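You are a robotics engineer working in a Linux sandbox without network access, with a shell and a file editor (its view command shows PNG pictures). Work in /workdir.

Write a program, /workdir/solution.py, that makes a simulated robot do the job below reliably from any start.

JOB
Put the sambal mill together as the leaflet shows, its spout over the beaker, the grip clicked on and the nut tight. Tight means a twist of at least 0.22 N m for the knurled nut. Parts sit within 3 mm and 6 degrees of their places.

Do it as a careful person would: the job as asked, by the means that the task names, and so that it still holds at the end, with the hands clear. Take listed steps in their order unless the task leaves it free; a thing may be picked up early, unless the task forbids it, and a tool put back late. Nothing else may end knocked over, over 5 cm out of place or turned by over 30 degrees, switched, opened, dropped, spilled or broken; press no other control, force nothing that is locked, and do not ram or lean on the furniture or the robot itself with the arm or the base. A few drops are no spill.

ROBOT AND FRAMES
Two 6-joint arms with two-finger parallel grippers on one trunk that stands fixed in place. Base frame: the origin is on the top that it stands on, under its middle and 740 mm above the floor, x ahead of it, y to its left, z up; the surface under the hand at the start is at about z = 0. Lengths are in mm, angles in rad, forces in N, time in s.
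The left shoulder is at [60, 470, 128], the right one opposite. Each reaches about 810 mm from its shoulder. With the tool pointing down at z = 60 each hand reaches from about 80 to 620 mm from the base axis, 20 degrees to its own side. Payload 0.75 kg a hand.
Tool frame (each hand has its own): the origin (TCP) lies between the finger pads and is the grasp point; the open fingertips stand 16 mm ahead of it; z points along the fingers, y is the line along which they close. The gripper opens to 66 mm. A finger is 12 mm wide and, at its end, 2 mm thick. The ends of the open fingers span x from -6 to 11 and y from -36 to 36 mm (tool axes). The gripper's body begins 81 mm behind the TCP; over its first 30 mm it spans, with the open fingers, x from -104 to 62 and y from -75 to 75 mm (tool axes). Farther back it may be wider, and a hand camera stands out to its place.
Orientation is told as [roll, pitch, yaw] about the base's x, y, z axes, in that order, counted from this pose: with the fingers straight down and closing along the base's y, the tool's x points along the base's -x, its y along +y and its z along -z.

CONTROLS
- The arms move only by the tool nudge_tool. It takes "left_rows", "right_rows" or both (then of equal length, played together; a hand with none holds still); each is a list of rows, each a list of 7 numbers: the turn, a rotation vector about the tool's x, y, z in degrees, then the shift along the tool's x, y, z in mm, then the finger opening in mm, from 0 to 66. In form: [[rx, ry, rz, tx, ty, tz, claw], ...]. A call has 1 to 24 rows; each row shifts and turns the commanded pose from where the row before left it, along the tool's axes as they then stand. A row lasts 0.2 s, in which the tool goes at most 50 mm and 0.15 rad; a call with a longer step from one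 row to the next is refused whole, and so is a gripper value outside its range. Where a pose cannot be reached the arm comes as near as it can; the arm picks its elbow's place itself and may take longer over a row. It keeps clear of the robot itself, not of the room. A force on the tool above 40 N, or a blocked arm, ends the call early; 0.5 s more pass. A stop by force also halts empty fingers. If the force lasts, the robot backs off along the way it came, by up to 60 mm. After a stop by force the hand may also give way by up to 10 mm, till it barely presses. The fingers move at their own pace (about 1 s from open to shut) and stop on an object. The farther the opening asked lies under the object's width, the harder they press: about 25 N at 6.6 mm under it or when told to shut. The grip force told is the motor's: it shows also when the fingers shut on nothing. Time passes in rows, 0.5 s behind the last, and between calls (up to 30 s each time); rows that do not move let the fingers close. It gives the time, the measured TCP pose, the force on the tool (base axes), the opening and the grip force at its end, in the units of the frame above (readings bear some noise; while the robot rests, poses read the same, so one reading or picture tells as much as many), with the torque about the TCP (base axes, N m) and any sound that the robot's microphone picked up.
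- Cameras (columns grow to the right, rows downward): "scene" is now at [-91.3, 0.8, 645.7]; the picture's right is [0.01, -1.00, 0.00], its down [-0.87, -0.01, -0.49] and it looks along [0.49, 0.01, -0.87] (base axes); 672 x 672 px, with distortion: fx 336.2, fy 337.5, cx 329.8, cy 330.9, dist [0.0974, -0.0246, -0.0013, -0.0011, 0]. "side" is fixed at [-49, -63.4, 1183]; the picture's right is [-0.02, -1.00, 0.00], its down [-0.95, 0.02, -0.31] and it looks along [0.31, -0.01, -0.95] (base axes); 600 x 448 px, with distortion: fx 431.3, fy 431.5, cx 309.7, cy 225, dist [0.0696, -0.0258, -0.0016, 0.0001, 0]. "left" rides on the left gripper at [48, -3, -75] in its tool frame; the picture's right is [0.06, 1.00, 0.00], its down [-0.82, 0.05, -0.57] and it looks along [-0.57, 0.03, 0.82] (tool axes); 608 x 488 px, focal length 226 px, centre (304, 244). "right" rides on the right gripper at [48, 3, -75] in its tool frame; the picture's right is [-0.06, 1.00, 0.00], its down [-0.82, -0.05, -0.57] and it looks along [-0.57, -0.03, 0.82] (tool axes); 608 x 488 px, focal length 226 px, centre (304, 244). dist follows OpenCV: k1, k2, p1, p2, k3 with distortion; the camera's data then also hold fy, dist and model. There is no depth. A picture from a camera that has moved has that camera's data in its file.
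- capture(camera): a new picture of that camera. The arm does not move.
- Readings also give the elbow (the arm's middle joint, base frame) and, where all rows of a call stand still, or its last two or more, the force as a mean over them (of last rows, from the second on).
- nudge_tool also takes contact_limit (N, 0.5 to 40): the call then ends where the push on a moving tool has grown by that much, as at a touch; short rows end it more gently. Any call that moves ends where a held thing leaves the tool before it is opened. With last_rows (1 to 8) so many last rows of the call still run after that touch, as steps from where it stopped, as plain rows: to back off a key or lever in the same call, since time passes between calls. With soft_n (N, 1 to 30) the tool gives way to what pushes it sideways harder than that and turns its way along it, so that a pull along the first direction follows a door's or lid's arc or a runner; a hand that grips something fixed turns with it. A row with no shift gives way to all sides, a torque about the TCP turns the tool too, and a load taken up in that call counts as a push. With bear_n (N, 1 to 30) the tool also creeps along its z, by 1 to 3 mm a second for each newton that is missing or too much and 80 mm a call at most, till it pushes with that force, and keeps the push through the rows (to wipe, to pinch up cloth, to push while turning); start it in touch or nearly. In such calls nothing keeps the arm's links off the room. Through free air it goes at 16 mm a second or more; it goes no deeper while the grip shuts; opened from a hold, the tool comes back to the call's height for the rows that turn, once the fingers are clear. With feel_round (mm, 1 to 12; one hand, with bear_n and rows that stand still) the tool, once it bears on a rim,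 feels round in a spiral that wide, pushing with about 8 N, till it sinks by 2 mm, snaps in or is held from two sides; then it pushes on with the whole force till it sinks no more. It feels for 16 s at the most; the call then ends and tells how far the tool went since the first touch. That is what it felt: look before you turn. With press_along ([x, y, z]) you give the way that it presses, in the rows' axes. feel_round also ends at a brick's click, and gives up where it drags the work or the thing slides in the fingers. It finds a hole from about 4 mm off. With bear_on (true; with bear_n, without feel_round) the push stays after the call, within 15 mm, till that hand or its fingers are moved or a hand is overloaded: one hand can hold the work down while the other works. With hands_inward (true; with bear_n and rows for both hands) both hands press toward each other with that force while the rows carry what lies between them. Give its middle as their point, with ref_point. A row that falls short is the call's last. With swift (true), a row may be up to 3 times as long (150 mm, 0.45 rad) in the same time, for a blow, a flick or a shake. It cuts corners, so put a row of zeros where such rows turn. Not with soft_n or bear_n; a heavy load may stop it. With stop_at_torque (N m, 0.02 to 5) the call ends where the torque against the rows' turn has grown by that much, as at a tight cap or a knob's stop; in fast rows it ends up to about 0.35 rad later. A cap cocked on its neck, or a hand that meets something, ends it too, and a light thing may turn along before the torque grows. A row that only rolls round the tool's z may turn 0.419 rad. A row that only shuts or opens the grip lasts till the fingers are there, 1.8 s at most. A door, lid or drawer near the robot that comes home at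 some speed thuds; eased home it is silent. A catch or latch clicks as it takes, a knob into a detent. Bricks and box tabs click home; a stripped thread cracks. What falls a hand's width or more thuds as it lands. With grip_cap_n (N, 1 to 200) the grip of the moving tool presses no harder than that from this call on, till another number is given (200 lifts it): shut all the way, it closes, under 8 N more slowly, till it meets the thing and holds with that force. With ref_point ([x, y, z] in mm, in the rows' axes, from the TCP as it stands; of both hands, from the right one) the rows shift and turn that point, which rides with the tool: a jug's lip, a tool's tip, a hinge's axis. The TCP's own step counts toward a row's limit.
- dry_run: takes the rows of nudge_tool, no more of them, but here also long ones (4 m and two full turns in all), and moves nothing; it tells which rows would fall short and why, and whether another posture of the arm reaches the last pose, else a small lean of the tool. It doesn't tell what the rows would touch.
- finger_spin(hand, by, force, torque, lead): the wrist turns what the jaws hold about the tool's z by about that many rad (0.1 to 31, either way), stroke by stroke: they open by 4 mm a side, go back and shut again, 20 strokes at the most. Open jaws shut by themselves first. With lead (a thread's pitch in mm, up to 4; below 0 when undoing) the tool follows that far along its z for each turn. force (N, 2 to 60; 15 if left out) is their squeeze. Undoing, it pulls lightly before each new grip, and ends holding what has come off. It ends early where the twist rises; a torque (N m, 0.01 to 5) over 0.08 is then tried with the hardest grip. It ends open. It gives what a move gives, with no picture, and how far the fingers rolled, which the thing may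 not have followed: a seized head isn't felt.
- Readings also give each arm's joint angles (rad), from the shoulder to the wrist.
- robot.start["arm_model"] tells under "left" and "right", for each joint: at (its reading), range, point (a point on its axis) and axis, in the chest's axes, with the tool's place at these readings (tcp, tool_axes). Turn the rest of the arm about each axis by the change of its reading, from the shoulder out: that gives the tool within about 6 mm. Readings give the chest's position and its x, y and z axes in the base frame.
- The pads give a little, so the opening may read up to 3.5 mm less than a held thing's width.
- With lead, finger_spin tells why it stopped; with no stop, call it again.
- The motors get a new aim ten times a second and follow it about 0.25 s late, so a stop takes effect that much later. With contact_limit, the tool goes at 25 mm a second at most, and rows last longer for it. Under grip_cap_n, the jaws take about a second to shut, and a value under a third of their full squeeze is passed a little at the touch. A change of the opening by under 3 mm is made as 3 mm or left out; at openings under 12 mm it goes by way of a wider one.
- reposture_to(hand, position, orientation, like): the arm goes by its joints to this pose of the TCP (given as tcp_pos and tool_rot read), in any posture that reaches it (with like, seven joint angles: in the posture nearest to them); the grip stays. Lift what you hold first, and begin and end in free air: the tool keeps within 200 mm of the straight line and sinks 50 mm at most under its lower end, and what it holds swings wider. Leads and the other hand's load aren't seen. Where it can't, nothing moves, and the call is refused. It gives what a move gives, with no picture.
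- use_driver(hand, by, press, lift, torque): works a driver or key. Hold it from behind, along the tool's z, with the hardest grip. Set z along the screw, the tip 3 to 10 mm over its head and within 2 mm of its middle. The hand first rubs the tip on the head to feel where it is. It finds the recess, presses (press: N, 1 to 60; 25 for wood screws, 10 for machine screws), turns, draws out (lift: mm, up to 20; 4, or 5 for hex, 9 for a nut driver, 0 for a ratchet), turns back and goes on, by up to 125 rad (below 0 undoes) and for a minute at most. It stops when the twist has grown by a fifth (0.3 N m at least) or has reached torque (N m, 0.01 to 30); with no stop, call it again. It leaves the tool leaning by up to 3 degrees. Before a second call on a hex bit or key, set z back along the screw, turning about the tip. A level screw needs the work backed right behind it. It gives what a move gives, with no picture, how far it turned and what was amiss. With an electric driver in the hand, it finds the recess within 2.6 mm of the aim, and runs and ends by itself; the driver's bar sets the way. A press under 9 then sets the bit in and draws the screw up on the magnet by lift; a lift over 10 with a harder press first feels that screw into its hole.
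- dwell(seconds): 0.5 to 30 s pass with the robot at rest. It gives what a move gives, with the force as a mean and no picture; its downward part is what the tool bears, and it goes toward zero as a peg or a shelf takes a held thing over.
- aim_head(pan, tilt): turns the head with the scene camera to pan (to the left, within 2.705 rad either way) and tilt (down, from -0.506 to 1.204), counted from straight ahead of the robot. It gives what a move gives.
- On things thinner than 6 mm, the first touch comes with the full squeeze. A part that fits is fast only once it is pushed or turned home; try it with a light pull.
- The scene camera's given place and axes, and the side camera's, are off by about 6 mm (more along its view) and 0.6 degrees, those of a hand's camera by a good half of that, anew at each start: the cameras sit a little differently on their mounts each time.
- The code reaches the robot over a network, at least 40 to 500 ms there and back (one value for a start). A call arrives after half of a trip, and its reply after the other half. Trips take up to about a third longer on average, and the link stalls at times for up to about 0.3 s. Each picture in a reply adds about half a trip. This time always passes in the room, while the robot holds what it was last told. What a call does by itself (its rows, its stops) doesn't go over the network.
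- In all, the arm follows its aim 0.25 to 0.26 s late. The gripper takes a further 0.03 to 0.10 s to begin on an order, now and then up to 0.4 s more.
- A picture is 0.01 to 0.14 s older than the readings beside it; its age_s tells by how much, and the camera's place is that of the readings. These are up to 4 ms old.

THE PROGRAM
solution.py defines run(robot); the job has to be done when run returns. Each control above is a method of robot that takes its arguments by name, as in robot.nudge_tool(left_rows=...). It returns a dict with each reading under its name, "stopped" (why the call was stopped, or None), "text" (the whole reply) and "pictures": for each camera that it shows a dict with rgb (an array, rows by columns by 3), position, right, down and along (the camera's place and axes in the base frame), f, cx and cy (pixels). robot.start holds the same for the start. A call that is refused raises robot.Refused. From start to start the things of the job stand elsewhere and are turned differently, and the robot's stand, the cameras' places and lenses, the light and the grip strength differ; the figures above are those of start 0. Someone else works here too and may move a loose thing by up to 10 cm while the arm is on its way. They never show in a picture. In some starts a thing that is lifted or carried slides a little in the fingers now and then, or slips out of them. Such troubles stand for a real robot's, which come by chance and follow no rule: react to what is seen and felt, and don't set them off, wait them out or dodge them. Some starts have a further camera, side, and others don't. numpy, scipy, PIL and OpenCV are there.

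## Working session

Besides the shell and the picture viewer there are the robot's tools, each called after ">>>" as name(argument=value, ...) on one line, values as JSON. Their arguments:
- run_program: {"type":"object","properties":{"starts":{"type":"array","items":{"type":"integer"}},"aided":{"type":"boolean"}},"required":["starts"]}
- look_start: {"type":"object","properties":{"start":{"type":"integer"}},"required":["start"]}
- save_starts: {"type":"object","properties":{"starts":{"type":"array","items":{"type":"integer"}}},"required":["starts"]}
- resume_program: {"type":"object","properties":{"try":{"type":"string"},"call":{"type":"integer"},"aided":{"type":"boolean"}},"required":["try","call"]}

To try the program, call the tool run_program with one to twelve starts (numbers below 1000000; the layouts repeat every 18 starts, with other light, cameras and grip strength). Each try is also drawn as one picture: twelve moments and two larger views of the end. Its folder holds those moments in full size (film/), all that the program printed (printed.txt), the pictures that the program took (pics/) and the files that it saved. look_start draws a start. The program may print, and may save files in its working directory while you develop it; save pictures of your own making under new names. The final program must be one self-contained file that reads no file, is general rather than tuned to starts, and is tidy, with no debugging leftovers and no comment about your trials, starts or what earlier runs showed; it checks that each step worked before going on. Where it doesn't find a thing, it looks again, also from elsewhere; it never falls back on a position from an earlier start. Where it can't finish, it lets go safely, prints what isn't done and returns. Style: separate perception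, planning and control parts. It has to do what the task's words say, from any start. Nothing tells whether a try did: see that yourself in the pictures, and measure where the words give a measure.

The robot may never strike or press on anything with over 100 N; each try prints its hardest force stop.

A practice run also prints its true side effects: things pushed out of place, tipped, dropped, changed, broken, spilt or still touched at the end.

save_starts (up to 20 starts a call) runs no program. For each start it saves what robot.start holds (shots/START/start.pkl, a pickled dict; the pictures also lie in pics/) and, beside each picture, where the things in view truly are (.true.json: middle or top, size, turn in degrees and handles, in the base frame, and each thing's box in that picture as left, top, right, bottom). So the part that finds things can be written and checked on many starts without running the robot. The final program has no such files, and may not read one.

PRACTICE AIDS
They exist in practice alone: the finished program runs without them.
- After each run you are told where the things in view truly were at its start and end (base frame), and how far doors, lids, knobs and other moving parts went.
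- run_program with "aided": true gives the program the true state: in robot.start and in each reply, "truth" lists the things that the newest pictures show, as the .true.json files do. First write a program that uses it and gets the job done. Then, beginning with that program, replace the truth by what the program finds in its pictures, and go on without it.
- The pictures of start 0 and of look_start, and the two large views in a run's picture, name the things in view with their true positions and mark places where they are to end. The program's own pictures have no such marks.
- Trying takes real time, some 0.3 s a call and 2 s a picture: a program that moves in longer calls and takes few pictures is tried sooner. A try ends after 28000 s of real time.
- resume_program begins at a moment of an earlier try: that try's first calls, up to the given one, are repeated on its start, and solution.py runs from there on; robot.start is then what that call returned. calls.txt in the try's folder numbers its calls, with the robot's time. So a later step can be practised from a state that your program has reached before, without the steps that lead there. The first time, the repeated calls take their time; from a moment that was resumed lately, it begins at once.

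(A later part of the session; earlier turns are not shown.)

```bash
cd /workdir/dev; cat build.sh; wc -l src/*; cat dbg.py; cat t_nut.py; cat t_run.py
```

```text
#!/bin/bash
# build.sh RESUME_PKL|None "step step"
cd /workdir/dev; for f in src/*.py dbg.py ${3:-t_run.py}; do cat $f; echo; echo; done > ../solution.py
python - "$1" "$2" <<'P'
import sys,re
s=open('/workdir/solution.py').read(); r=None if sys.argv[1]=='None' else '/workdir/runs/'+sys.argv[1]
s=re.sub(r'RESUME, STEPS = .*', f'RESUME, STEPS = {r!r}, {sys.argv[2].split()!r}', s); open('/workdir/solution.py','w').write(s); compile(s,'s','exec')
P
   284 src/a_head.py
   126 src/b_shapes.py
   205 src/c_vision.py
   165 src/d_survey.py
   100 src/e_hand.py
   112 src/e_world.py
    53 src/f_kin.py
    94 src/g_clear.py
   227 src/h_grasps.py
   208 src/k_arm.py
   429 src/m_job.py
  2003 total
import pickle, glob, os, time, traceback
from PIL import Image, ImageDraw
np.set_printoptions(suppress=True, precision=2, linewidth=200)
STATE = {'calls': 0, 'rec': None, 'log': None}
def say(*a, level=1):
    t = f"[{STATE['calls']}] " + ' '.join(f'{x:.2f}' if isinstance(x, (float, np.floating)) else ' '.join(str(np.array(x)).split()) if isinstance(x, np.ndarray) or (isinstance(x, list) and x and not isinstance(x[0], tuple)) else str(x) for x in a)
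    if STATE['log'] is None: STATE['log'] = open('log.txt', 'w')
    STATE['log'].write(t + '\n'); STATE['log'].flush()
    if level == 0: print(t)
def show(view, name, pose, others=(), fitted=None):
    os.makedirs('fits', exist_ok=True)
    k = 0
    while os.path.exists(f"fits/{STATE['calls']:04d}_{k}_{name}.pkl"): k += 1
    names = {id(s): n for n, s in SHAPES.items()}
    pickle.dump(dict(pic=STATE.get('pic'), truth=STATE.get('truth'), cam=view.pose, blocked=np.packbits(view.blocked), name=name, pose=pose, fitted=fitted, others=[(names[id(s)], p) for s, p in others if id(s) in names]), open(f"fits/{STATE['calls']:04d}_{k}_{name}.pkl", 'wb'))
class Rec:
    def __init__(s, robot):
        s._r = robot; s.start = robot.start; s.Refused = robot.Refused; s.log = [('start', {}, s._strip(robot.start))]; STATE['rec'] = s
    def _strip(s, r):
        r = dict(r); r['pictures'] = {k: {a: b for a, b in v.items() if a != 'rgb'} for k, v in r.get('pictures', {}).items()}; return r
    def __getattr__(s, n):
        f = getattr(s._r, n)
        def g(**kw):
            r = f(**kw); s.log.append((n, kw, s._strip(r))); STATE['calls'] += 1
            if n == 'capture':
                STATE['pic'] = os.path.abspath(max(glob.glob(f"pics/*_{kw['camera']}.png"), key=lambda f: int(f[5:].split('_')[0]), default='')); STATE['truth'] = r.get('truth')
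            elif r.get('stopped') or 'short' in r['text'] or any(w in r['text'].lower() for w in ('click', 'thud', 'crack', 'sound', 'hear')): say('TEXT', r.get('stopped'), '|', ' / '.join(l for l in r['text'].split('\n') if not l.startswith(('left_', 'right_', 'chest', 'head', 'time')))[:400])
            return r
        return g
    def save(s): pickle.dump(s.log, open('log.pkl', 'wb'))
def checkpoint(job, tag):
    w = dict(job.world.__dict__); w['calibration'] = w['calibration'].__dict__; w['furniture'] = [p for _, p in w['furniture'][len(ROBOT_BODY):]]
    def arm(a):
        d = {k: v for k, v in a.__dict__.items() if k not in ('robot', 'world')}; d['reply'] = STATE['rec']._strip(a.reply)
        d['view'] = a.view and {k: v for k, v in a.view.__dict__.items() if k != '_slopes'}; d['load'] = a.load and tuple(a.load); return d
    d = dict(job={k: v for k, v in job.__dict__.items() if k not in ('robot', 'arms', 'world')}, world=w, calls=STATE['calls'], arms={s: arm(a) for s, a in job.arms.items()})
    pickle.dump(d, open(f'ck_{tag}.pkl', 'wb')); say('CHECKPOINT', tag, STATE['calls'], level=STATE.get('quiet', 0))
def restore(robot, path):
    d = pickle.load(open(path, 'rb')); job = Job(robot); job.__dict__.update(d['job']); job.robot = robot
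    w = job.world = World(); w.__dict__.update(d['world']); w.calibration = Calibration.__new__(Calibration); w.calibration.__dict__.update(d['world']['calibration'])
    w.furniture = ROBOT_BODY + [(SHAPES['leaflet'], p) for p in w.furniture]; job.arms = {}
    for s, v in d['arms'].items():
        a = Arm.__new__(Arm); a.unsure = a.clicked = False; a.__dict__.update(v); a.robot = robot; a.world = w; job.arms[s] = a; a.load = a.load and Load(*a.load)
        if a.view: x = View.__new__(View); x.__dict__.update(a.view); x._slopes = {}; a.view = x
    STATE['calls'] = d['calls']; return job
RESUME, STEPS = None, []
def tr(name='nut'):
    t=[x for x in STATE['truth'] or [] if name in x['name']]
    return [(x['centre'],x['yaw'],x['tilt']) for x in t]
def tq(arm,c):
    F,T=np.array(arm.read('contact_force')),np.array(arm.read('torque'))
    return np.r_[T[2],T@arm.reading[:3,2],F]
def run(robot):
    robot = Rec(robot)
    try:
        job = restore(robot, RESUME); world=job.world; arm=job.arms['left']
        world.fitted['nut']=frame((0,0,198.5)); arm.rise(50)
        name='grip'; seat=SEATS[name]
        for _ in range(2):
            job.locate(name); move=job.approach(name); arm=job.arms[move.side]; job.take(arm,name,move.hold)
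            if move.final: break
            job.set_down(arm,move.goal); checkpoint(job,'relay')
        checkpoint(job,'taken')
        mill,place = job.bring_over(arm, inverse(world.base) @ move.goal); job.mill=mill.pose; job.place=place
        checkpoint(job,'over')
        tip=carry(mill.pose,np.r_[place[:2,3],seat.entry]); origin=arm.load.pose[:3,3]
        arm.descend(origin, tip+UP*0.5)
        say('left',arm.descend(origin, tip-UP*30,False,3.5,4.0),level=0)
        arm.look(); say(tr('grip'),tr('crank arm'),level=0); checkpoint(job,'tip')
    except Exception:
        say(traceback.format_exc(), level=0)
    robot.save()
RESUME, STEPS = None, ['beaker', 'pan', 'stone']
def run(robot):
    robot = Rec(robot)
    try:
        if RESUME: job = restore(robot, RESUME)
        else:
            job = Job(robot); job.get_bearings()
            say('cal', job.world.calibration.state, [step_between(a.told_mount, a.mount) for a in job.arms.values()]); checkpoint(job, 'bearings')
        for n in STEPS:
            job.fit(n); checkpoint(job, n); robot.save()
    except Exception:
        say(traceback.format_exc(), level=0)
    robot.save()
```

```bash
cd /workdir/dev; cat src/m_job.py
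```

```text
# ======================================================================================================
# Control: the job
# ======================================================================================================

class Seat(NamedTuple):
    """Heights of a part's underside: when it has been put on, when it comes over the spindle's or pin's tip and
    when it meets what guides it; that guide's name, and the turn after which the part fits again (0: any)."""
    height: float
    entry: float
    tight: float
    guide: str
    period: int = 0


SEATS = {'beaker': Seat(PLATE_TOP, 15, 15, 'base'),
         'pan': Seat(FLANGE_TOP, SPINDLE_TOP, BOSS_TOP, 'base', 360),
         'stone': Seat(74, SPINDLE_TOP, BOSS_TOP, 'base', 90),
         'spacer': Seat(87, SPINDLE_TOP, SPINDLE_TOP, 'spindle'),
         'runner': Seat(97, SPINDLE_TOP, SPINDLE_TOP, 'spindle'),
         'hopper': Seat(112, SPINDLE_TOP, 118, 'runner'),
         'crank': Seat(163.3, SPINDLE_TOP, SPINDLE_TOP - 14, 'spindle', 60),
         'spring': Seat(180.5, SPINDLE_TOP, SPINDLE_TOP, 'spindle'),
         'nut': Seat(207.5, SPINDLE_TOP, SPINDLE_TOP, 'spindle'),
         'grip': Seat(173.5, 198.3, 198.3, 'crank')}
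TURNS_WITH = {'crank': 'runner', 'grip': 'crank'}
WEIGHTS = {'base': {'base': 2.0}, 'spindle': {}, 'runner': {'runner': 2.0},
           'crank': {'crank': 2.0, 'base': 0.3, 'spindle': 0.3}}
SPACER_FALL, APPROACH = 13.0, 26.0
NUT_HOME, NUT_PITCH, NUT_TWIST = 198.5, 1.5, 0.22
PARKED = {'left': frame((290, 480, 320), TOOL_DOWN), 'right': frame((290, -480, 320), TOOL_DOWN)}
SWEEP_SPOTS = ((470, 70), (120, 110), (380, 330), (160, 300))
ATTEMPTS = 6


class Job:
    """Takes the steps of the leaflet."""

    def __init__(self, robot):
        self.robot, self.world, self.head_fix, self.handled = robot, World(), np.eye(4), set()
        self.arms = {side: Arm(robot, side, self.world) for side in SHOULDERS}

    # ---- getting about -----------------------------------------------------------------------------------

    def obstacles(self, *but):
        return Obstacles(self.world.things(*but), self.world.clutter)

    def travel(self, arm, pose):
        """Takes an arm to a pose by a free way; the other arm is parked first."""
        for other in self.arms.values():
            if other is not arm:
                self.park(other)
        self.route(arm, pose)

    def route(self, arm, pose):
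        bulk = Bulk(max(arm.claw, arm.width), load_corners(*arm.load) if arm.load else None)
        arm.go(*find_route(arm.side, arm.joints, joints_for(arm.side, pose), bulk, self.obstacles()))

    def park(self, arm):
        if np.linalg.norm(arm.pose[:3, 3] - PARKED[arm.side][:3, 3]) > 50:
            self.route(arm, PARKED[arm.side])

    def lift_clear(self, arm):
        """Lifts the hand straight up till it and its load are off the table or the mill."""
        low = (arm.pose @ arm.load.pose if arm.load else shifted(arm.pose, -UP * 20))[:3, 3]
        on_mill = np.linalg.norm(low[:2] - self.world.base[:2, 3]) < 110 and low[2] > 60
        arm.rise((SPINDLE_TOP + APPROACH if on_mill else HOVER - 20) - low[2], 10.0)

    # ---- looking -----------------------------------------------------------------------------------------

    def head_view(self):
        for arm in self.arms.values():
            self.park(arm)
        view = View(self.robot.capture(camera='scene')['pictures']['scene'])
        view.pose = self.head_fix @ view.pose
        return view

    def hand_view(self, arm, target, distance):
        """A picture of the target from above by this hand's camera, or None where the arm can't get there."""
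        choices = viewpoints(arm.side, target, arm.mount, self.obstacles(), distance, 262)
        if not choices:
            return None
        arm.claw = 66.0
        self.travel(arm, tool_pose(arm.side, min(choices, key=lambda joints: np.abs(joints - arm.joints).max())))
        return arm.look()

    def calibrate(self, arm):
        """Shows the base to the hand's camera from four postures that differ widely."""
        world, visited = self.world, []
        middle = carry(world.base, (-20, 0, 60))
        choices = [joints for distance in (230, 300)
                   for joints in viewpoints(arm.side, middle, arm.mount, self.obstacles(), distance, 262)]
        while world.calibration.count(arm.side) < 4:
            if len(visited) > 8 or not choices:
                raise Trouble(f'the {arm.side} camera does not find the base')
            apart = [min(np.linalg.norm((joints - other) * (3, 3, 3, 1, 2, 0.5)) for other in visited) if visited
                     else -np.abs(joints - arm.joints).max() for joints in choices]
            visited.append(choices[int(np.argmax(apart))])
            self.travel(arm, tool_pose(arm.side, visited[-1]))
            view, rough = arm.look(), world.calibration.count(arm.side) < 2
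            doubt = doubt_from_camera(view.pose, world.base, *((10, 2.5) if rough else (4, 1)))
            fit = world.sight_mill(view, world.base, doubt, 70 if rough else 18)
            if fit and fit.length > 400:
                world.calibration.add(arm.side, arm.joints, view, fit)

    def get_bearings(self):
        """Finds the base and the leaflet, and calibrates both arms and the head camera on the base."""
        head, world = self.head_view(), self.world
        if not world.find_mill(head):
            raise Trouble('the base is not to be seen')
        seen = world.base
        for arm in self.arms.values():
            self.calibrate(arm)
        fit = fit_shape(head, world.mill(), seen, doubt_from_camera(head.pose, world.base, 7, 0.6), ROBOT_BODY,
                        prior=world.base)
        self.head_fix = world.base @ inverse(fit.pose)

    def locate(self, name):
        """Looks for a part from the head, then on the mill if it has been handled, then all over the table."""
        world, view = self.world, self.head_view()
        if name == 'grip':
            world.sight_turn(view, 'crank', world.base, 180)
        world.survey(view, [part for part in SEATS if part not in world.fitted], True)
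        world.clutter = find_clutter(view, world.things())
        if name in world.loose or (name in self.handled and self.is_on_mill(name)):
            return
        for arm, sign in zip(self.arms.values(), (1, -1)):
            for x, y in SWEEP_SPOTS:
                view = self.hand_view(arm, np.array([x, sign * y, 0.0]), 330)
                if view:
                    world.survey(view, [name], False)
                if name in world.loose:
                    return
        raise Trouble(f'the {name} is nowhere to be seen')

    def is_on_mill(self, name):
        """Looks whether a part that was lost has come to lie on the mill, and notes it if so."""
        arm = self.arms['left' if self.world.base[1, 3] > 0 else 'right']
        place = self.places(name)[0]
        view = self.hand_view(arm, carry(self.world.base @ place, UP * 10), 170)
        if view is None:
            return False
        base = self.sight_mill(arm, view).pose
        if name not in ROUND:
            self.world.fitted[name] = place
            self.world.sight_turn(view, name, base, 180)
            place = self.world.fitted.pop(name)
        return self.note_placed(view, name, base, place)

    def note_placed(self, view, name, base, place):
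        """Notes a part as fitted where the picture shows it in its place, or as loose where it is stuck near it."""
        fit = self.world.sight_fitted(view, name, base, place)
        miss = step_between(place, fit.pose)
        say('PLACED', name, fit.score, miss)
        if fit.score < 0.4:
            return False
        if np.linalg.norm(miss[:2]) < 3.5 and miss[2] < 6 and np.linalg.norm(miss[3:5]) < 7:
            self.world.fitted[name] = standing(*place[:3, 3], yaw_of(fit.pose))
        else:
            self.world.loose[name] = self.world.base @ fit.pose
        return True

    def sight_load(self, arm, view, doubt=(0.7, 0.3, 0.7, 0.7, 1.2, 0.7)):
        """Fits the part in the fingers anew."""
        name, held = arm.load
        fit = seek_held(view, name, arm.pose, held, doubt, [(self.world.mill(), self.world.base)])
        say('held', name, fit.score, fit.length, step_between(arm.pose @ held, fit.pose))
        show(view, name, fit.pose, self.world.standing_fast())
        if fit.score < 0.3:
            raise Trouble(f'the {name} does not sit in the fingers as it should')
        arm.load = Load(name, inverse(arm.pose) @ fit.pose)

    def sight_mill(self, arm, view, before=None, guide='spindle'):
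        """The mill's fit as this hand sees it from here, building on a fit made close by."""
        pose = before.pose if before else self.world.base
        doubt = 2 * before.covariance + doubt_from_camera(view.pose, pose, 0.4, 0.1) if before else \
            doubt_from_camera(view.pose, pose, 2.0, 0.5)
        fit = self.world.sight_mill(view, pose, doubt, 3 if before else 8, arm.carried(), **WEIGHTS[guide])
        return fit or Fit(pose, 0.0, 0.0, doubt)

    # ---- taking ------------------------------------------------------------------------------------------

    def places(self, name):
        """Each pose in the base's frame in which the part may be put on."""
        seat, fitted = SEATS[name], self.world.fitted
        place = frame((RING_X * (name == 'beaker'), 0, seat.height))
        if name == 'crank':
            place = standing(0, 0, seat.height, yaw_of(fitted['runner']) + 30)
        if name == 'grip':
            place = frame(carry(fitted['crank'], (CRANK_LENGTH, 0, seat.height - SEATS['crank'].height)))
        return spun(place, range(0, 360, seat.period or 15))

    def approach(self, name):
        """Plans the part's move and looks at it from above, till plan and picture agree."""
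        world, seat = self.world, SEATS[name]
        fall = SPACER_FALL * (name == 'spacer')
        for _ in range(3):
            planned, goals = world.loose[name], [(0.0, shifted(world.base @ place, UP * fall)) for place in self.places(name)]
            move = plan_move(name, planned, goals, seat.entry + APPROACH + 6 - seat.height - fall, self.obstacles(name))
            say('plan', name, move.side, move.cost, move.final, joints_for(move.side, planned @ move.hold),
                joints_for(move.side, move.goal @ move.hold))
            arm = self.arms[move.side]
            arm.claw = GRASPS[name].opening
            self.travel(arm, lookout(arm.side, planned @ move.hold, LOOKS[name][1], self.obstacles()))
            world.sight_loose(arm.look(), name, 25)
            change = step_between(planned, world.loose[name])
            if np.linalg.norm(change[:2]) < 9 and abs(change[5]) < 8:
                break
        return move

    def take(self, arm, name, hold):
        """Grasps a part with this hold and lifts it."""
        world, tips = self.world, np.array([2.75, 0, 17])
        self.route(arm, shifted(world.loose[name] @ hold, UP * 45))
        arm.reach(shifted(world.loose[name] @ hold, UP * 30))
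        world.sight_loose(arm.look(), name, 5)
        pose = world.loose[name]
        target = carry(pose @ hold, tips)
        if arm.descend(tips, target) > 3:
            raise Trouble(f'something is in the way of the fingers at the {name}')
        say('at', target - carry(arm.pose, tips), step_between(arm.pose, pose @ hold)[3:])
        held = inverse(arm.pose) @ pose
        held[1, 3] = inverse(hold)[1, 3]
        arm.grip(0.0)
        say('width', arm.width, arm.read('grip_force'))
        if arm.width < max(GRASPS[name].width - 5, 0.8):
            raise Trouble(f'the fingers missed the {name}')
        arm.load = Load(name, held)
        self.handled.add(name)
        del world.loose[name]
        self.lift_clear(arm)
        self.sight_load(arm, arm.look(), (1.5, 0.6, 1.5, 1.5, 2.5, 1.5))

    # ---- placing -----------------------------------------------------------------------------------------

    def bring_over(self, arm, place):
        """Brings the load over its place on the mill and looks at both; gives the mill's fit and the place."""
        name, seat, world, mill = arm.load.name, SEATS[arm.load.name], self.world, None

        def above(base):
            return base @ shifted(place, UP * (seat.entry + APPROACH - place[2, 3])) @ inverse(arm.load.pose)

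        shifts = [np.zeros(3)]
        if seat.guide in ('spindle', 'crank'):
            shifts = side_looks(arm.side, arm.view, arm.mount, above(world.base), arm.load,
                                carry(world.base, np.r_[place[:2, 3], seat.entry]))
        for shift in shifts:
            hand = shifted(above(mill.pose if mill else world.base), shift)
            if joint_room(joints_for(arm.side, hand)) < -4:
                raise Trouble(f'the {name} has turned too far in the fingers')
            if mill is None:
                self.travel(arm, shifted(hand, UP * 6))
            arm.reach(hand)
            view = arm.look()
            self.sight_load(arm, view)
            if name in TURNS_WITH and mill is None:
                world.sight_turn(view, TURNS_WITH[name], self.sight_mill(arm, view).pose, 30, arm.carried())
                place = min(self.places(name), key=lambda other: abs(wrap(yaw_of(other) - yaw_of(place))))
            mill = self.sight_mill(arm, view, mill, seat.guide)
        hand = above(mill.pose)
        say('over', step_between(arm.pose, hand))
        if np.linalg.norm(step_between(arm.pose, hand)[3:]) > 1.2:
            arm.reach(hand)
        arm.glide((hand - arm.pose)[:3, 3] * (1, 1, 0))
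        return mill, place

    def work_down(self, arm, target, enough, push=3.5):
        """Lowers the load toward the target, wiggling it where it sticks; tells whether it came near enough."""
        origin, twist = arm.load.pose[:3, 3], 4.0 * bool(SEATS[arm.load.name].period)
        left = arm.descend(origin, target, False, push, 4.0)
        for radius in (3.5, 4.5, 5.5):
            say('left', left - enough, arm.read('contact_force'))
            if left < enough:
                break
            arm.wiggle(origin, radius, twist)
            left = arm.descend(origin, target, False, push, 4.0)
        return left < enough

    def thread_on(self, arm, place, mill):
        """Brings the load onto what guides it; tells whether it went on."""
        seat = SEATS[arm.load.name]

        def spot(height):
            return carry(mill.pose, np.r_[place[:2, 3], height])

        if seat.entry - seat.tight > APPROACH:
            if arm.descend(arm.load.pose[:3, 3], spot(seat.tight + APPROACH), stride=14.0) > 5:
                return False
            view = arm.look()
            self.sight_load(arm, view)
            mill.covariance = mill.covariance + doubt_from_camera(view.pose, mill.pose, 0.5, 0.1)
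            mill.pose = self.sight_mill(arm, view, mill, seat.guide).pose
        arm.descend(arm.load.pose[:3, 3], spot(seat.tight + 0.5))
        say('aimed', step_between(arm.pose @ arm.load.pose, mill.pose @ frame(np.r_[place[:2, 3], seat.tight], place[:3, :3])))
        depth = min(8.0, seat.tight - seat.height)
        return self.work_down(arm, spot(seat.tight - depth - 1), 1 + depth / 2)

    def seat(self, arm, place, mill):
        """Slides the load down to its place; tells whether it is found to sit there."""
        name, origin, height = arm.load.name, arm.load.pose[:3, 3], (mill.pose @ place)[2, 3]
        bottom = np.r_[carry(arm.pose, origin)[:2], height]
        if name == 'spacer':
            return arm.descend(origin, bottom + UP * (SPACER_FALL + 3), push=8.0, stride=14.0) < 8
        arm.descend(origin, bottom + UP * (16 if name == 'crank' else 4), push=8.0, stride=14.0)
        self.work_down(arm, bottom - UP * 5, 7.5, 3.5 if GRASPS[name].wall else 5.0)
        if name != 'spring':
            self.sight_load(arm, arm.look(), (1.5, 0.5, 1.5, 2, 3, 1.5))
        pose = arm.pose @ arm.load.pose
        arm.ease_off()
        say('SEAT', name, step_between(mill.pose @ place, pose))
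        return abs(pose[2, 3] - height) < (6 if name == 'pan' else 3.5) and angle_between(pose[:3, 2], UP) < 6

    def let_go(self, arm):
        """Opens the fingers and lifts the hand off."""
        opening, arm.load = GRASPS[arm.load.name].let_go(arm.width), None
        arm.grip(opening)
        self.lift_clear(arm)

    def put(self, arm, goal):
        """Fits the load to the mill and looks whether it has stayed in place."""
        name, world = arm.load.name, self.world
        place = min(self.places(name), key=lambda other: abs(wrap(yaw_of(world.base @ other) - yaw_of(goal))))
        for _ in range(3):
            mill, place = self.bring_over(arm, place)
            if self.thread_on(arm, place, mill) and self.seat(arm, place, mill):
                break
            self.lift_clear(arm)
        else:
            raise Trouble(f'the {name} does not go on')
        place = world.fitted[name] = standing(*place[:3, 3], yaw_of(inverse(mill.pose) @ arm.pose @ arm.load.pose))
        self.let_go(arm)
        back = shifted(arm.pose, -unit(arm.pose[:3, 2] * (1, 1, 0)) * 45)
        if joint_room(joints_for(arm.side, back)) > 0:
            self.route(arm, back)
        view = arm.look()
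        base = self.sight_mill(arm, view).pose
        del world.fitted[name]
        self.note_placed(view, name, base, place)

    def set_down(self, arm, goal):
        """Puts the load on the table."""
        name, held = arm.load
        self.travel(arm, shifted(goal @ inverse(held), UP * (HOVER - 20)))
        arm.descend(held[:3, 3], goal[:3, 3] + UP * 3, stride=14.0)
        arm.descend(held[:3, 3], goal[:3, 3] - UP * 8, False)
        arm.ease_off()
        self.world.loose[name] = goal
        self.let_go(arm)

    # ---- the steps ---------------------------------------------------------------------------------------

    def fit(self, name):
        """Puts a part on the mill, if need be by way of a handier place on the table."""
        for _ in range(3):
            if name not in self.world.fitted:
                self.locate(name)
            if name not in self.world.fitted:
                move = self.approach(name)
                arm = self.arms[move.side]
                self.take(arm, name, move.hold)
                (self.put if move.final else self.set_down)(arm, move.goal)
        if name not in self.world.fitted:
            raise Trouble(f'the {name} does not stay in its place')

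    def turn_nut(self, arm, poses, resistance):
        """One stroke. Gives the torque read at every second pose; where that has outgrown the resistance of the
        freely running nut, the stroke goes on for about a fifth of a turn only."""
        arm.reach(poses[0])
        arm.grip(0.0)
        if abs(arm.width - GRASPS['nut'].width) > 4:
            raise Trouble('the fingers missed the nut')
        torques = []
        for first in range(0, len(poses) - 3, 3):
            ran = arm.sweep(poses[first:first + 4])
            torques.append(arm.read('torque')[2])
            if not ran or sum(np.greater(torques, resistance[:len(torques)] + 0.12)) > 3:
                break
        arm.grip(GRASPS['nut'].let_go(0))
        arm.sweep(poses[first + 3::-1])
        return np.array(torques)

    def tighten(self):
        """Screws the nut down and turns on till the fingers have slipped on it in several strokes."""
        world = self.world
        stroke = plan_stroke(carry(world.base, UP * SPINDLE_TOP), self.obstacles('nut'))
        arm, height = self.arms[stroke.side], world.fitted['nut'][2, 3]
        poses = stroke.poses(carry(world.base, UP * (height + 40)))
        arm.claw = GRASPS['nut'].let_go(0)
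        self.travel(arm, poses[len(poses) // 2])
        base = self.sight_mill(arm, arm.look()).pose
        self.route(arm, stroke.poses(carry(base, UP * (height + 25)))[0])
        sweep = (len(poses) - 1) // 3 * 22.5
        free, twists = [], []
        for _ in range(int(1.5 * (SEATS['nut'].height - NUT_HOME) / NUT_PITCH * 360 / sweep) + 8):
            resistance = np.median(free, 0) if len(free) > 2 else np.full(len(poses), np.inf)
            torques = self.turn_nut(arm, stroke.poses(carry(base, UP * height)), resistance)
            growth = torques - resistance[:len(torques)]
            say('stroke', height, torques, growth)
            if np.sort(growth)[-2:].mean() > 0.15:
                twists.append(growth.max())
            elif len(torques) == (len(poses) - 1) // 3 and not twists:
                free.append(torques)
            height = NUT_HOME if twists else max(height - NUT_PITCH * sweep / 360, NUT_HOME)
            world.fitted['nut'] = frame(UP * height)
            if sum(twist > NUT_TWIST + 0.03 for twist in twists) >= 4 or len(twists) >= 9:
                break
        self.lift_clear(arm)
        self.nut_twist = max(twists, default=0.0)
        say('TWIST', np.array(twists), level=0)

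    def recover(self):
        """Puts down what the hands hold and lifts them clear."""
        for arm in self.arms.values():
            if not arm.load and arm.claw < arm.width + 3:
                arm.grip(min(arm.width + 14, 66.0))
            self.lift_clear(arm)
            if arm.load:
                self.set_down(arm, resting_place(arm.side, arm.load, self.obstacles(), arm.pose[:2, 3]))

    def persist(self, step, *arguments):
        """Takes a step, starting over where it does not work out."""
        for attempt in range(ATTEMPTS):
            try:
                if attempt:
                    self.recover()
                return step(*arguments)
            except (Trouble, self.robot.Refused) as trouble:
                say('TROUBLE', trouble, level=0)
                last = trouble
        raise Trouble(last)
```

```bash
cd /workdir/dev; cat src/k_arm.py
```

```text
# ======================================================================================================
# Control: one arm
# ======================================================================================================

FRICTION = np.array([0.4, 0.5, 0.5, 0.45, 0.25, 0.45])  # degrees by which each joint trails its command
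STIFFNESS = np.array([43.0, 265.0, 227.0, 10.0, 37.0, 10.4])  # N m per rad


class Load(NamedTuple):
    """A part in the fingers and its pose in the hand's frame."""
    name: str
    pose: np.ndarray


def in_rows(start, end):
    """Poses up to end, so close together that a row can take each step."""
    step = step_between(start, end)
    count = int(max(np.linalg.norm(step[:3]) / 49, np.linalg.norm(step[3:]) / 8.4)) + 1
    return [stepped(start, step * row / count) for row in range(1, count)] + [end]


class Arm:
    """One arm with its gripper and camera. Poses are true ones, save for reading and command."""

    def __init__(self, robot, side, world):
        self.robot, self.side, self.world = robot, side, world
        self._note(robot.start)
        self.command, self.claw = self.reading, 66.0
        self.sag = np.array([0.0, 0.14, -0.45, 0.0, 0.15, 0.0])
        self.told_mount = self.mount = inverse(self.reading) @ View(robot.start['pictures'][side]).pose
        self.mounts, self.view, self.load = [], None, None
        self.free_push, self.lost, self.unsure, self.clicked = 3.5, 0.0, False, False

    def _note(self, reply):
        self.reply = reply
        axes = Rotation.from_euler('xyz', self.read('tool_rot')).as_matrix() @ TOOL_DOWN
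        self.reading = frame(self.read('tcp_pos'), axes)

    def read(self, name):
        return self.reply[f'{self.side}_{name}']

    @property
    def width(self):
        return self.read('gripper_width')

    @property
    def offsets(self):
        return self.world.calibration.offsets(self.side)

    @property
    def joints(self):
        return joints_for(self.side, self.reading) + self.offsets

    @property
    def pose(self):
        return tool_pose(self.side, self.joints)

    def carried(self):
        """(shape, pose) of what the hand holds."""
        return [(SHAPES[self.load.name], self.pose @ self.load.pose)] if self.load else []

    def as_read(self, pose):
        return tool_pose(self.side, joints_for(self.side, pose) - self.offsets)

    def send(self, commands):
        """Runs a row for each commanded pose; tells whether they all ran."""
        commands = [pose for a, b in zip([self.command] + commands, commands) for pose in in_rows(a, b)]
        for first in range(0, len(commands), 24):
            poses = [self.command] + commands[first:first + 24]
            steps = [inverse(a) @ b for a, b in zip(poses, poses[1:])]
            rows = [[round(float(value), 5) for value in (*rotvec(step[:3, :3]), *step[:3, 3], self.claw)]
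                    for step in steps]
            self._note(self.robot.nudge_tool(**{f'{self.side}_rows': rows}))
            ran = not (self.reply['stopped'] or ('short by' in self.reply['text'] and np.any(np.array(rows)[:, :6])))
            self.command = poses[-1] if ran else self.reading
            self.unsure |= not (ran or self.reply['stopped'])
            self.clicked |= 'click' in self.reply['text']
            if self.load and self.width < max(GRASPS[self.load.name].width - 6, 0.8):
                name, self.load = self.load.name, None
                raise Trouble(f'the {name} has slipped out of the fingers')
            if not ran:
                return False
        return True

    def go(self, *route, step=45.0):
        """Goes by these joint angles, makes up for the joints' friction and learns how they sag."""
        if self.unsure:
            self.anchor()
        change = route[-1] - (route[-2] if len(route) > 1 else self.joints)
        aims = [joints - self.offsets + self.sag for joints in route]
        last = aims[-1] + FRICTION * np.sign(change) * (np.abs(change) > 0.15)
        stops = [joints_for(self.side, self.command)] + aims[:-1] + [last]
        line = [aim for a, b in zip(stops, stops[1:]) for aim in joint_line(self.side, a, b, step, min(7.5, step / 3))]
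        if not self.send([tool_pose(self.side, aim) for aim in line + [last, aims[-1]]]):
            raise Trouble(f'the {self.side} arm was held up')
        self.lost = 0.0
        self.sag += 0.6 * np.clip(route[-1] - self.joints, -1, 1)

    def anchor(self):
        """Commands the present pose outright: after a row has fallen short, the command is not known."""
        pose = tool_pose(self.side, joints_for(self.side, self.reading) + self.sag)
        angles = Rotation.from_matrix(pose[:3, :3] @ TOOL_DOWN).as_euler('xyz')
        self._note(self.robot.reposture_to(hand=self.side, position=pose[:3, 3].tolist(), orientation=angles.tolist(),
                                           like=self.read('joint angles')))
        self.command, self.unsure = pose, False

    def sweep(self, poses):
        """Runs through closely spaced poses, making up for the joints' friction; tells whether it got to the end."""
        way = np.array([joints_for(self.side, pose) for pose in poses])
        aims = way - self.offsets + self.sag + FRICTION * np.tanh(np.gradient(way, axis=0) / 0.2)
        return self.send([tool_pose(self.side, aim) for aim in aims])

    def reach(self, pose, step=15.0):
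        """A short move to a pose, repeated while the hand is still turned amiss."""
        for _ in range(3):
            self.go(joints_for(self.side, pose), step=step)
            if np.linalg.norm(step_between(self.pose, pose)[3:]) < 0.6:
                break

    def glide(self, shift, step=8.0, rest=1):
        """Shifts the command without turning it."""
        shift = self.as_read(shifted(self.pose, shift))[:3, 3] - self.reading[:3, 3]
        count = int(np.ceil(np.linalg.norm(shift) / step)) or 1
        return self.send([shifted(self.command, shift * min(row / count, 1)) for row in range(1, count + rest + 1)])

    def descend(self, point, target, steer=True, push=3.5, stride=8.0):
        """Lowers a point of the hand to the target, steering it on the way while the joints are in motion.
        It stops where it pushes by that many newtons; gives the height that is left."""
        reach = (target - SHOULDERS[self.side]) * (1, 1, 0)
        out, across = unit(reach), np.cross(UP, unit(reach))
        miss = target - carry(self.pose, point)
        while miss[2] < -0.7 and not self.held_up(push):
            height = -miss[2]
            step = np.clip(height / 3 + self.lost / 3, 2.0 if steer else 3.5, stride)
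            shift = -UP * step
            if steer:
                way = np.sign(miss @ across)
                lag = (joints_for(self.side, self.command) - joints_for(self.side, self.reading))[0]
                slack = np.radians(np.clip(0.15 - way * lag, 0.0, 0.5)) * np.linalg.norm(reach)
                shift += out * np.clip(0.9 * miss @ out, -0.45 * step, 0.45 * step)
                shift += across * (0.6 * miss @ across + way * slack) * (abs(miss @ across) > 0.4)
            ran = self.glide(shift, 4.0)
            miss, force = target - carry(self.pose, point), self.read('contact_force')[2]
            say('  down', miss, step, self.read('contact_force'), level=2)
            if height + miss[2] > 0.7 * step:
                self.free_push, self.lost = np.clip(force, 2.0, 5.0), 0.0
            else:
                self.lost += step - height - miss[2]
            if not ran:
                break
        return max(-miss[2], 0.0)

    def press(self, point, force):
        """Adds that many newtons to the downward push of a point of the hand, bending each joint by its share."""
        joints = self.joints
        heights = [carry(tool_pose(self.side, joints + step), point)[2] for step in np.eye(6) * 0.01]
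        levers = np.degrees((np.array(heights) - carry(self.pose, point)[2]) / 0.01) / 1000
        start, bend = joints_for(self.side, self.command), -np.degrees(force * levers / STIFFNESS)
        return self.send([tool_pose(self.side, aim) for aim in joint_line(self.side, start, start + bend, 5.0, 2.0)])

    def held_up(self, push):
        return self.lost > 12 + 1.7 * push or (self.lost > 3 and self.read('contact_force')[2] > self.free_push + push)

    def ease_off(self):
        """Takes back the push with which a descent has ended."""
        self.glide(UP * self.lost)
        self.lost = 0.0

    def rise(self, height, step=12.0):
        """Lifts the hand straight up by about that much, or as far as the arm reaches."""
        top, self.lost = self.pose[2, 3] + height, 0.0
        for _ in range(4):
            lift = top - self.pose[2, 3]
            while lift > 4 and joint_room(joints_for(self.side, shifted(self.pose, UP * lift))) < -8:
                lift -= 4
            if lift <= 4:
                break
            self.glide(UP * lift, step)

    def wiggle(self, point, radius, twist):
        """Circles a point of the hand ever wider and twists the hand about it, keeping the push."""
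        start, height = self.command, self.pose[2, 3]
        pivot = carry(start, point)
        commands = []
        for row in range(1, 24):
            swell = min(1.0, 0.5 + row / 32)
            shift = turn('z', row * 52) @ (radius * swell, 0, 0)
            commands.append(frame(pivot + shift, turn('z', twist * swell * np.sin(row * 0.62))) @ shifted(start, -pivot))
        self.send(commands + [start])
        self.lost = max(self.lost - height + self.pose[2, 3], 0.0)

    def grip(self, opening):
        self.claw = opening
        self.send([self.command] * 3)

    def look(self):
        """A picture of the hand's camera, placed truly and with the fingers masked."""
        picture = self.robot.capture(camera=self.side)['pictures'][self.side]
        view = View(picture)
        self.reading = view.pose @ inverse(self.told_mount)
        if self.width > 60 and len(self.mounts) < 3:
            mount, score = fit_mount(picture, self.told_mount, self.width)
            self.mounts += [step_between(self.told_mount, mount)] * (score > 0.5)
            self.mount = stepped(self.told_mount, np.median(self.mounts or [np.zeros(6)], 0))
        view.pose = self.pose @ self.mount
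        mask_fingers(view, self.pose, self.width)
        self.view = view
        return view
```

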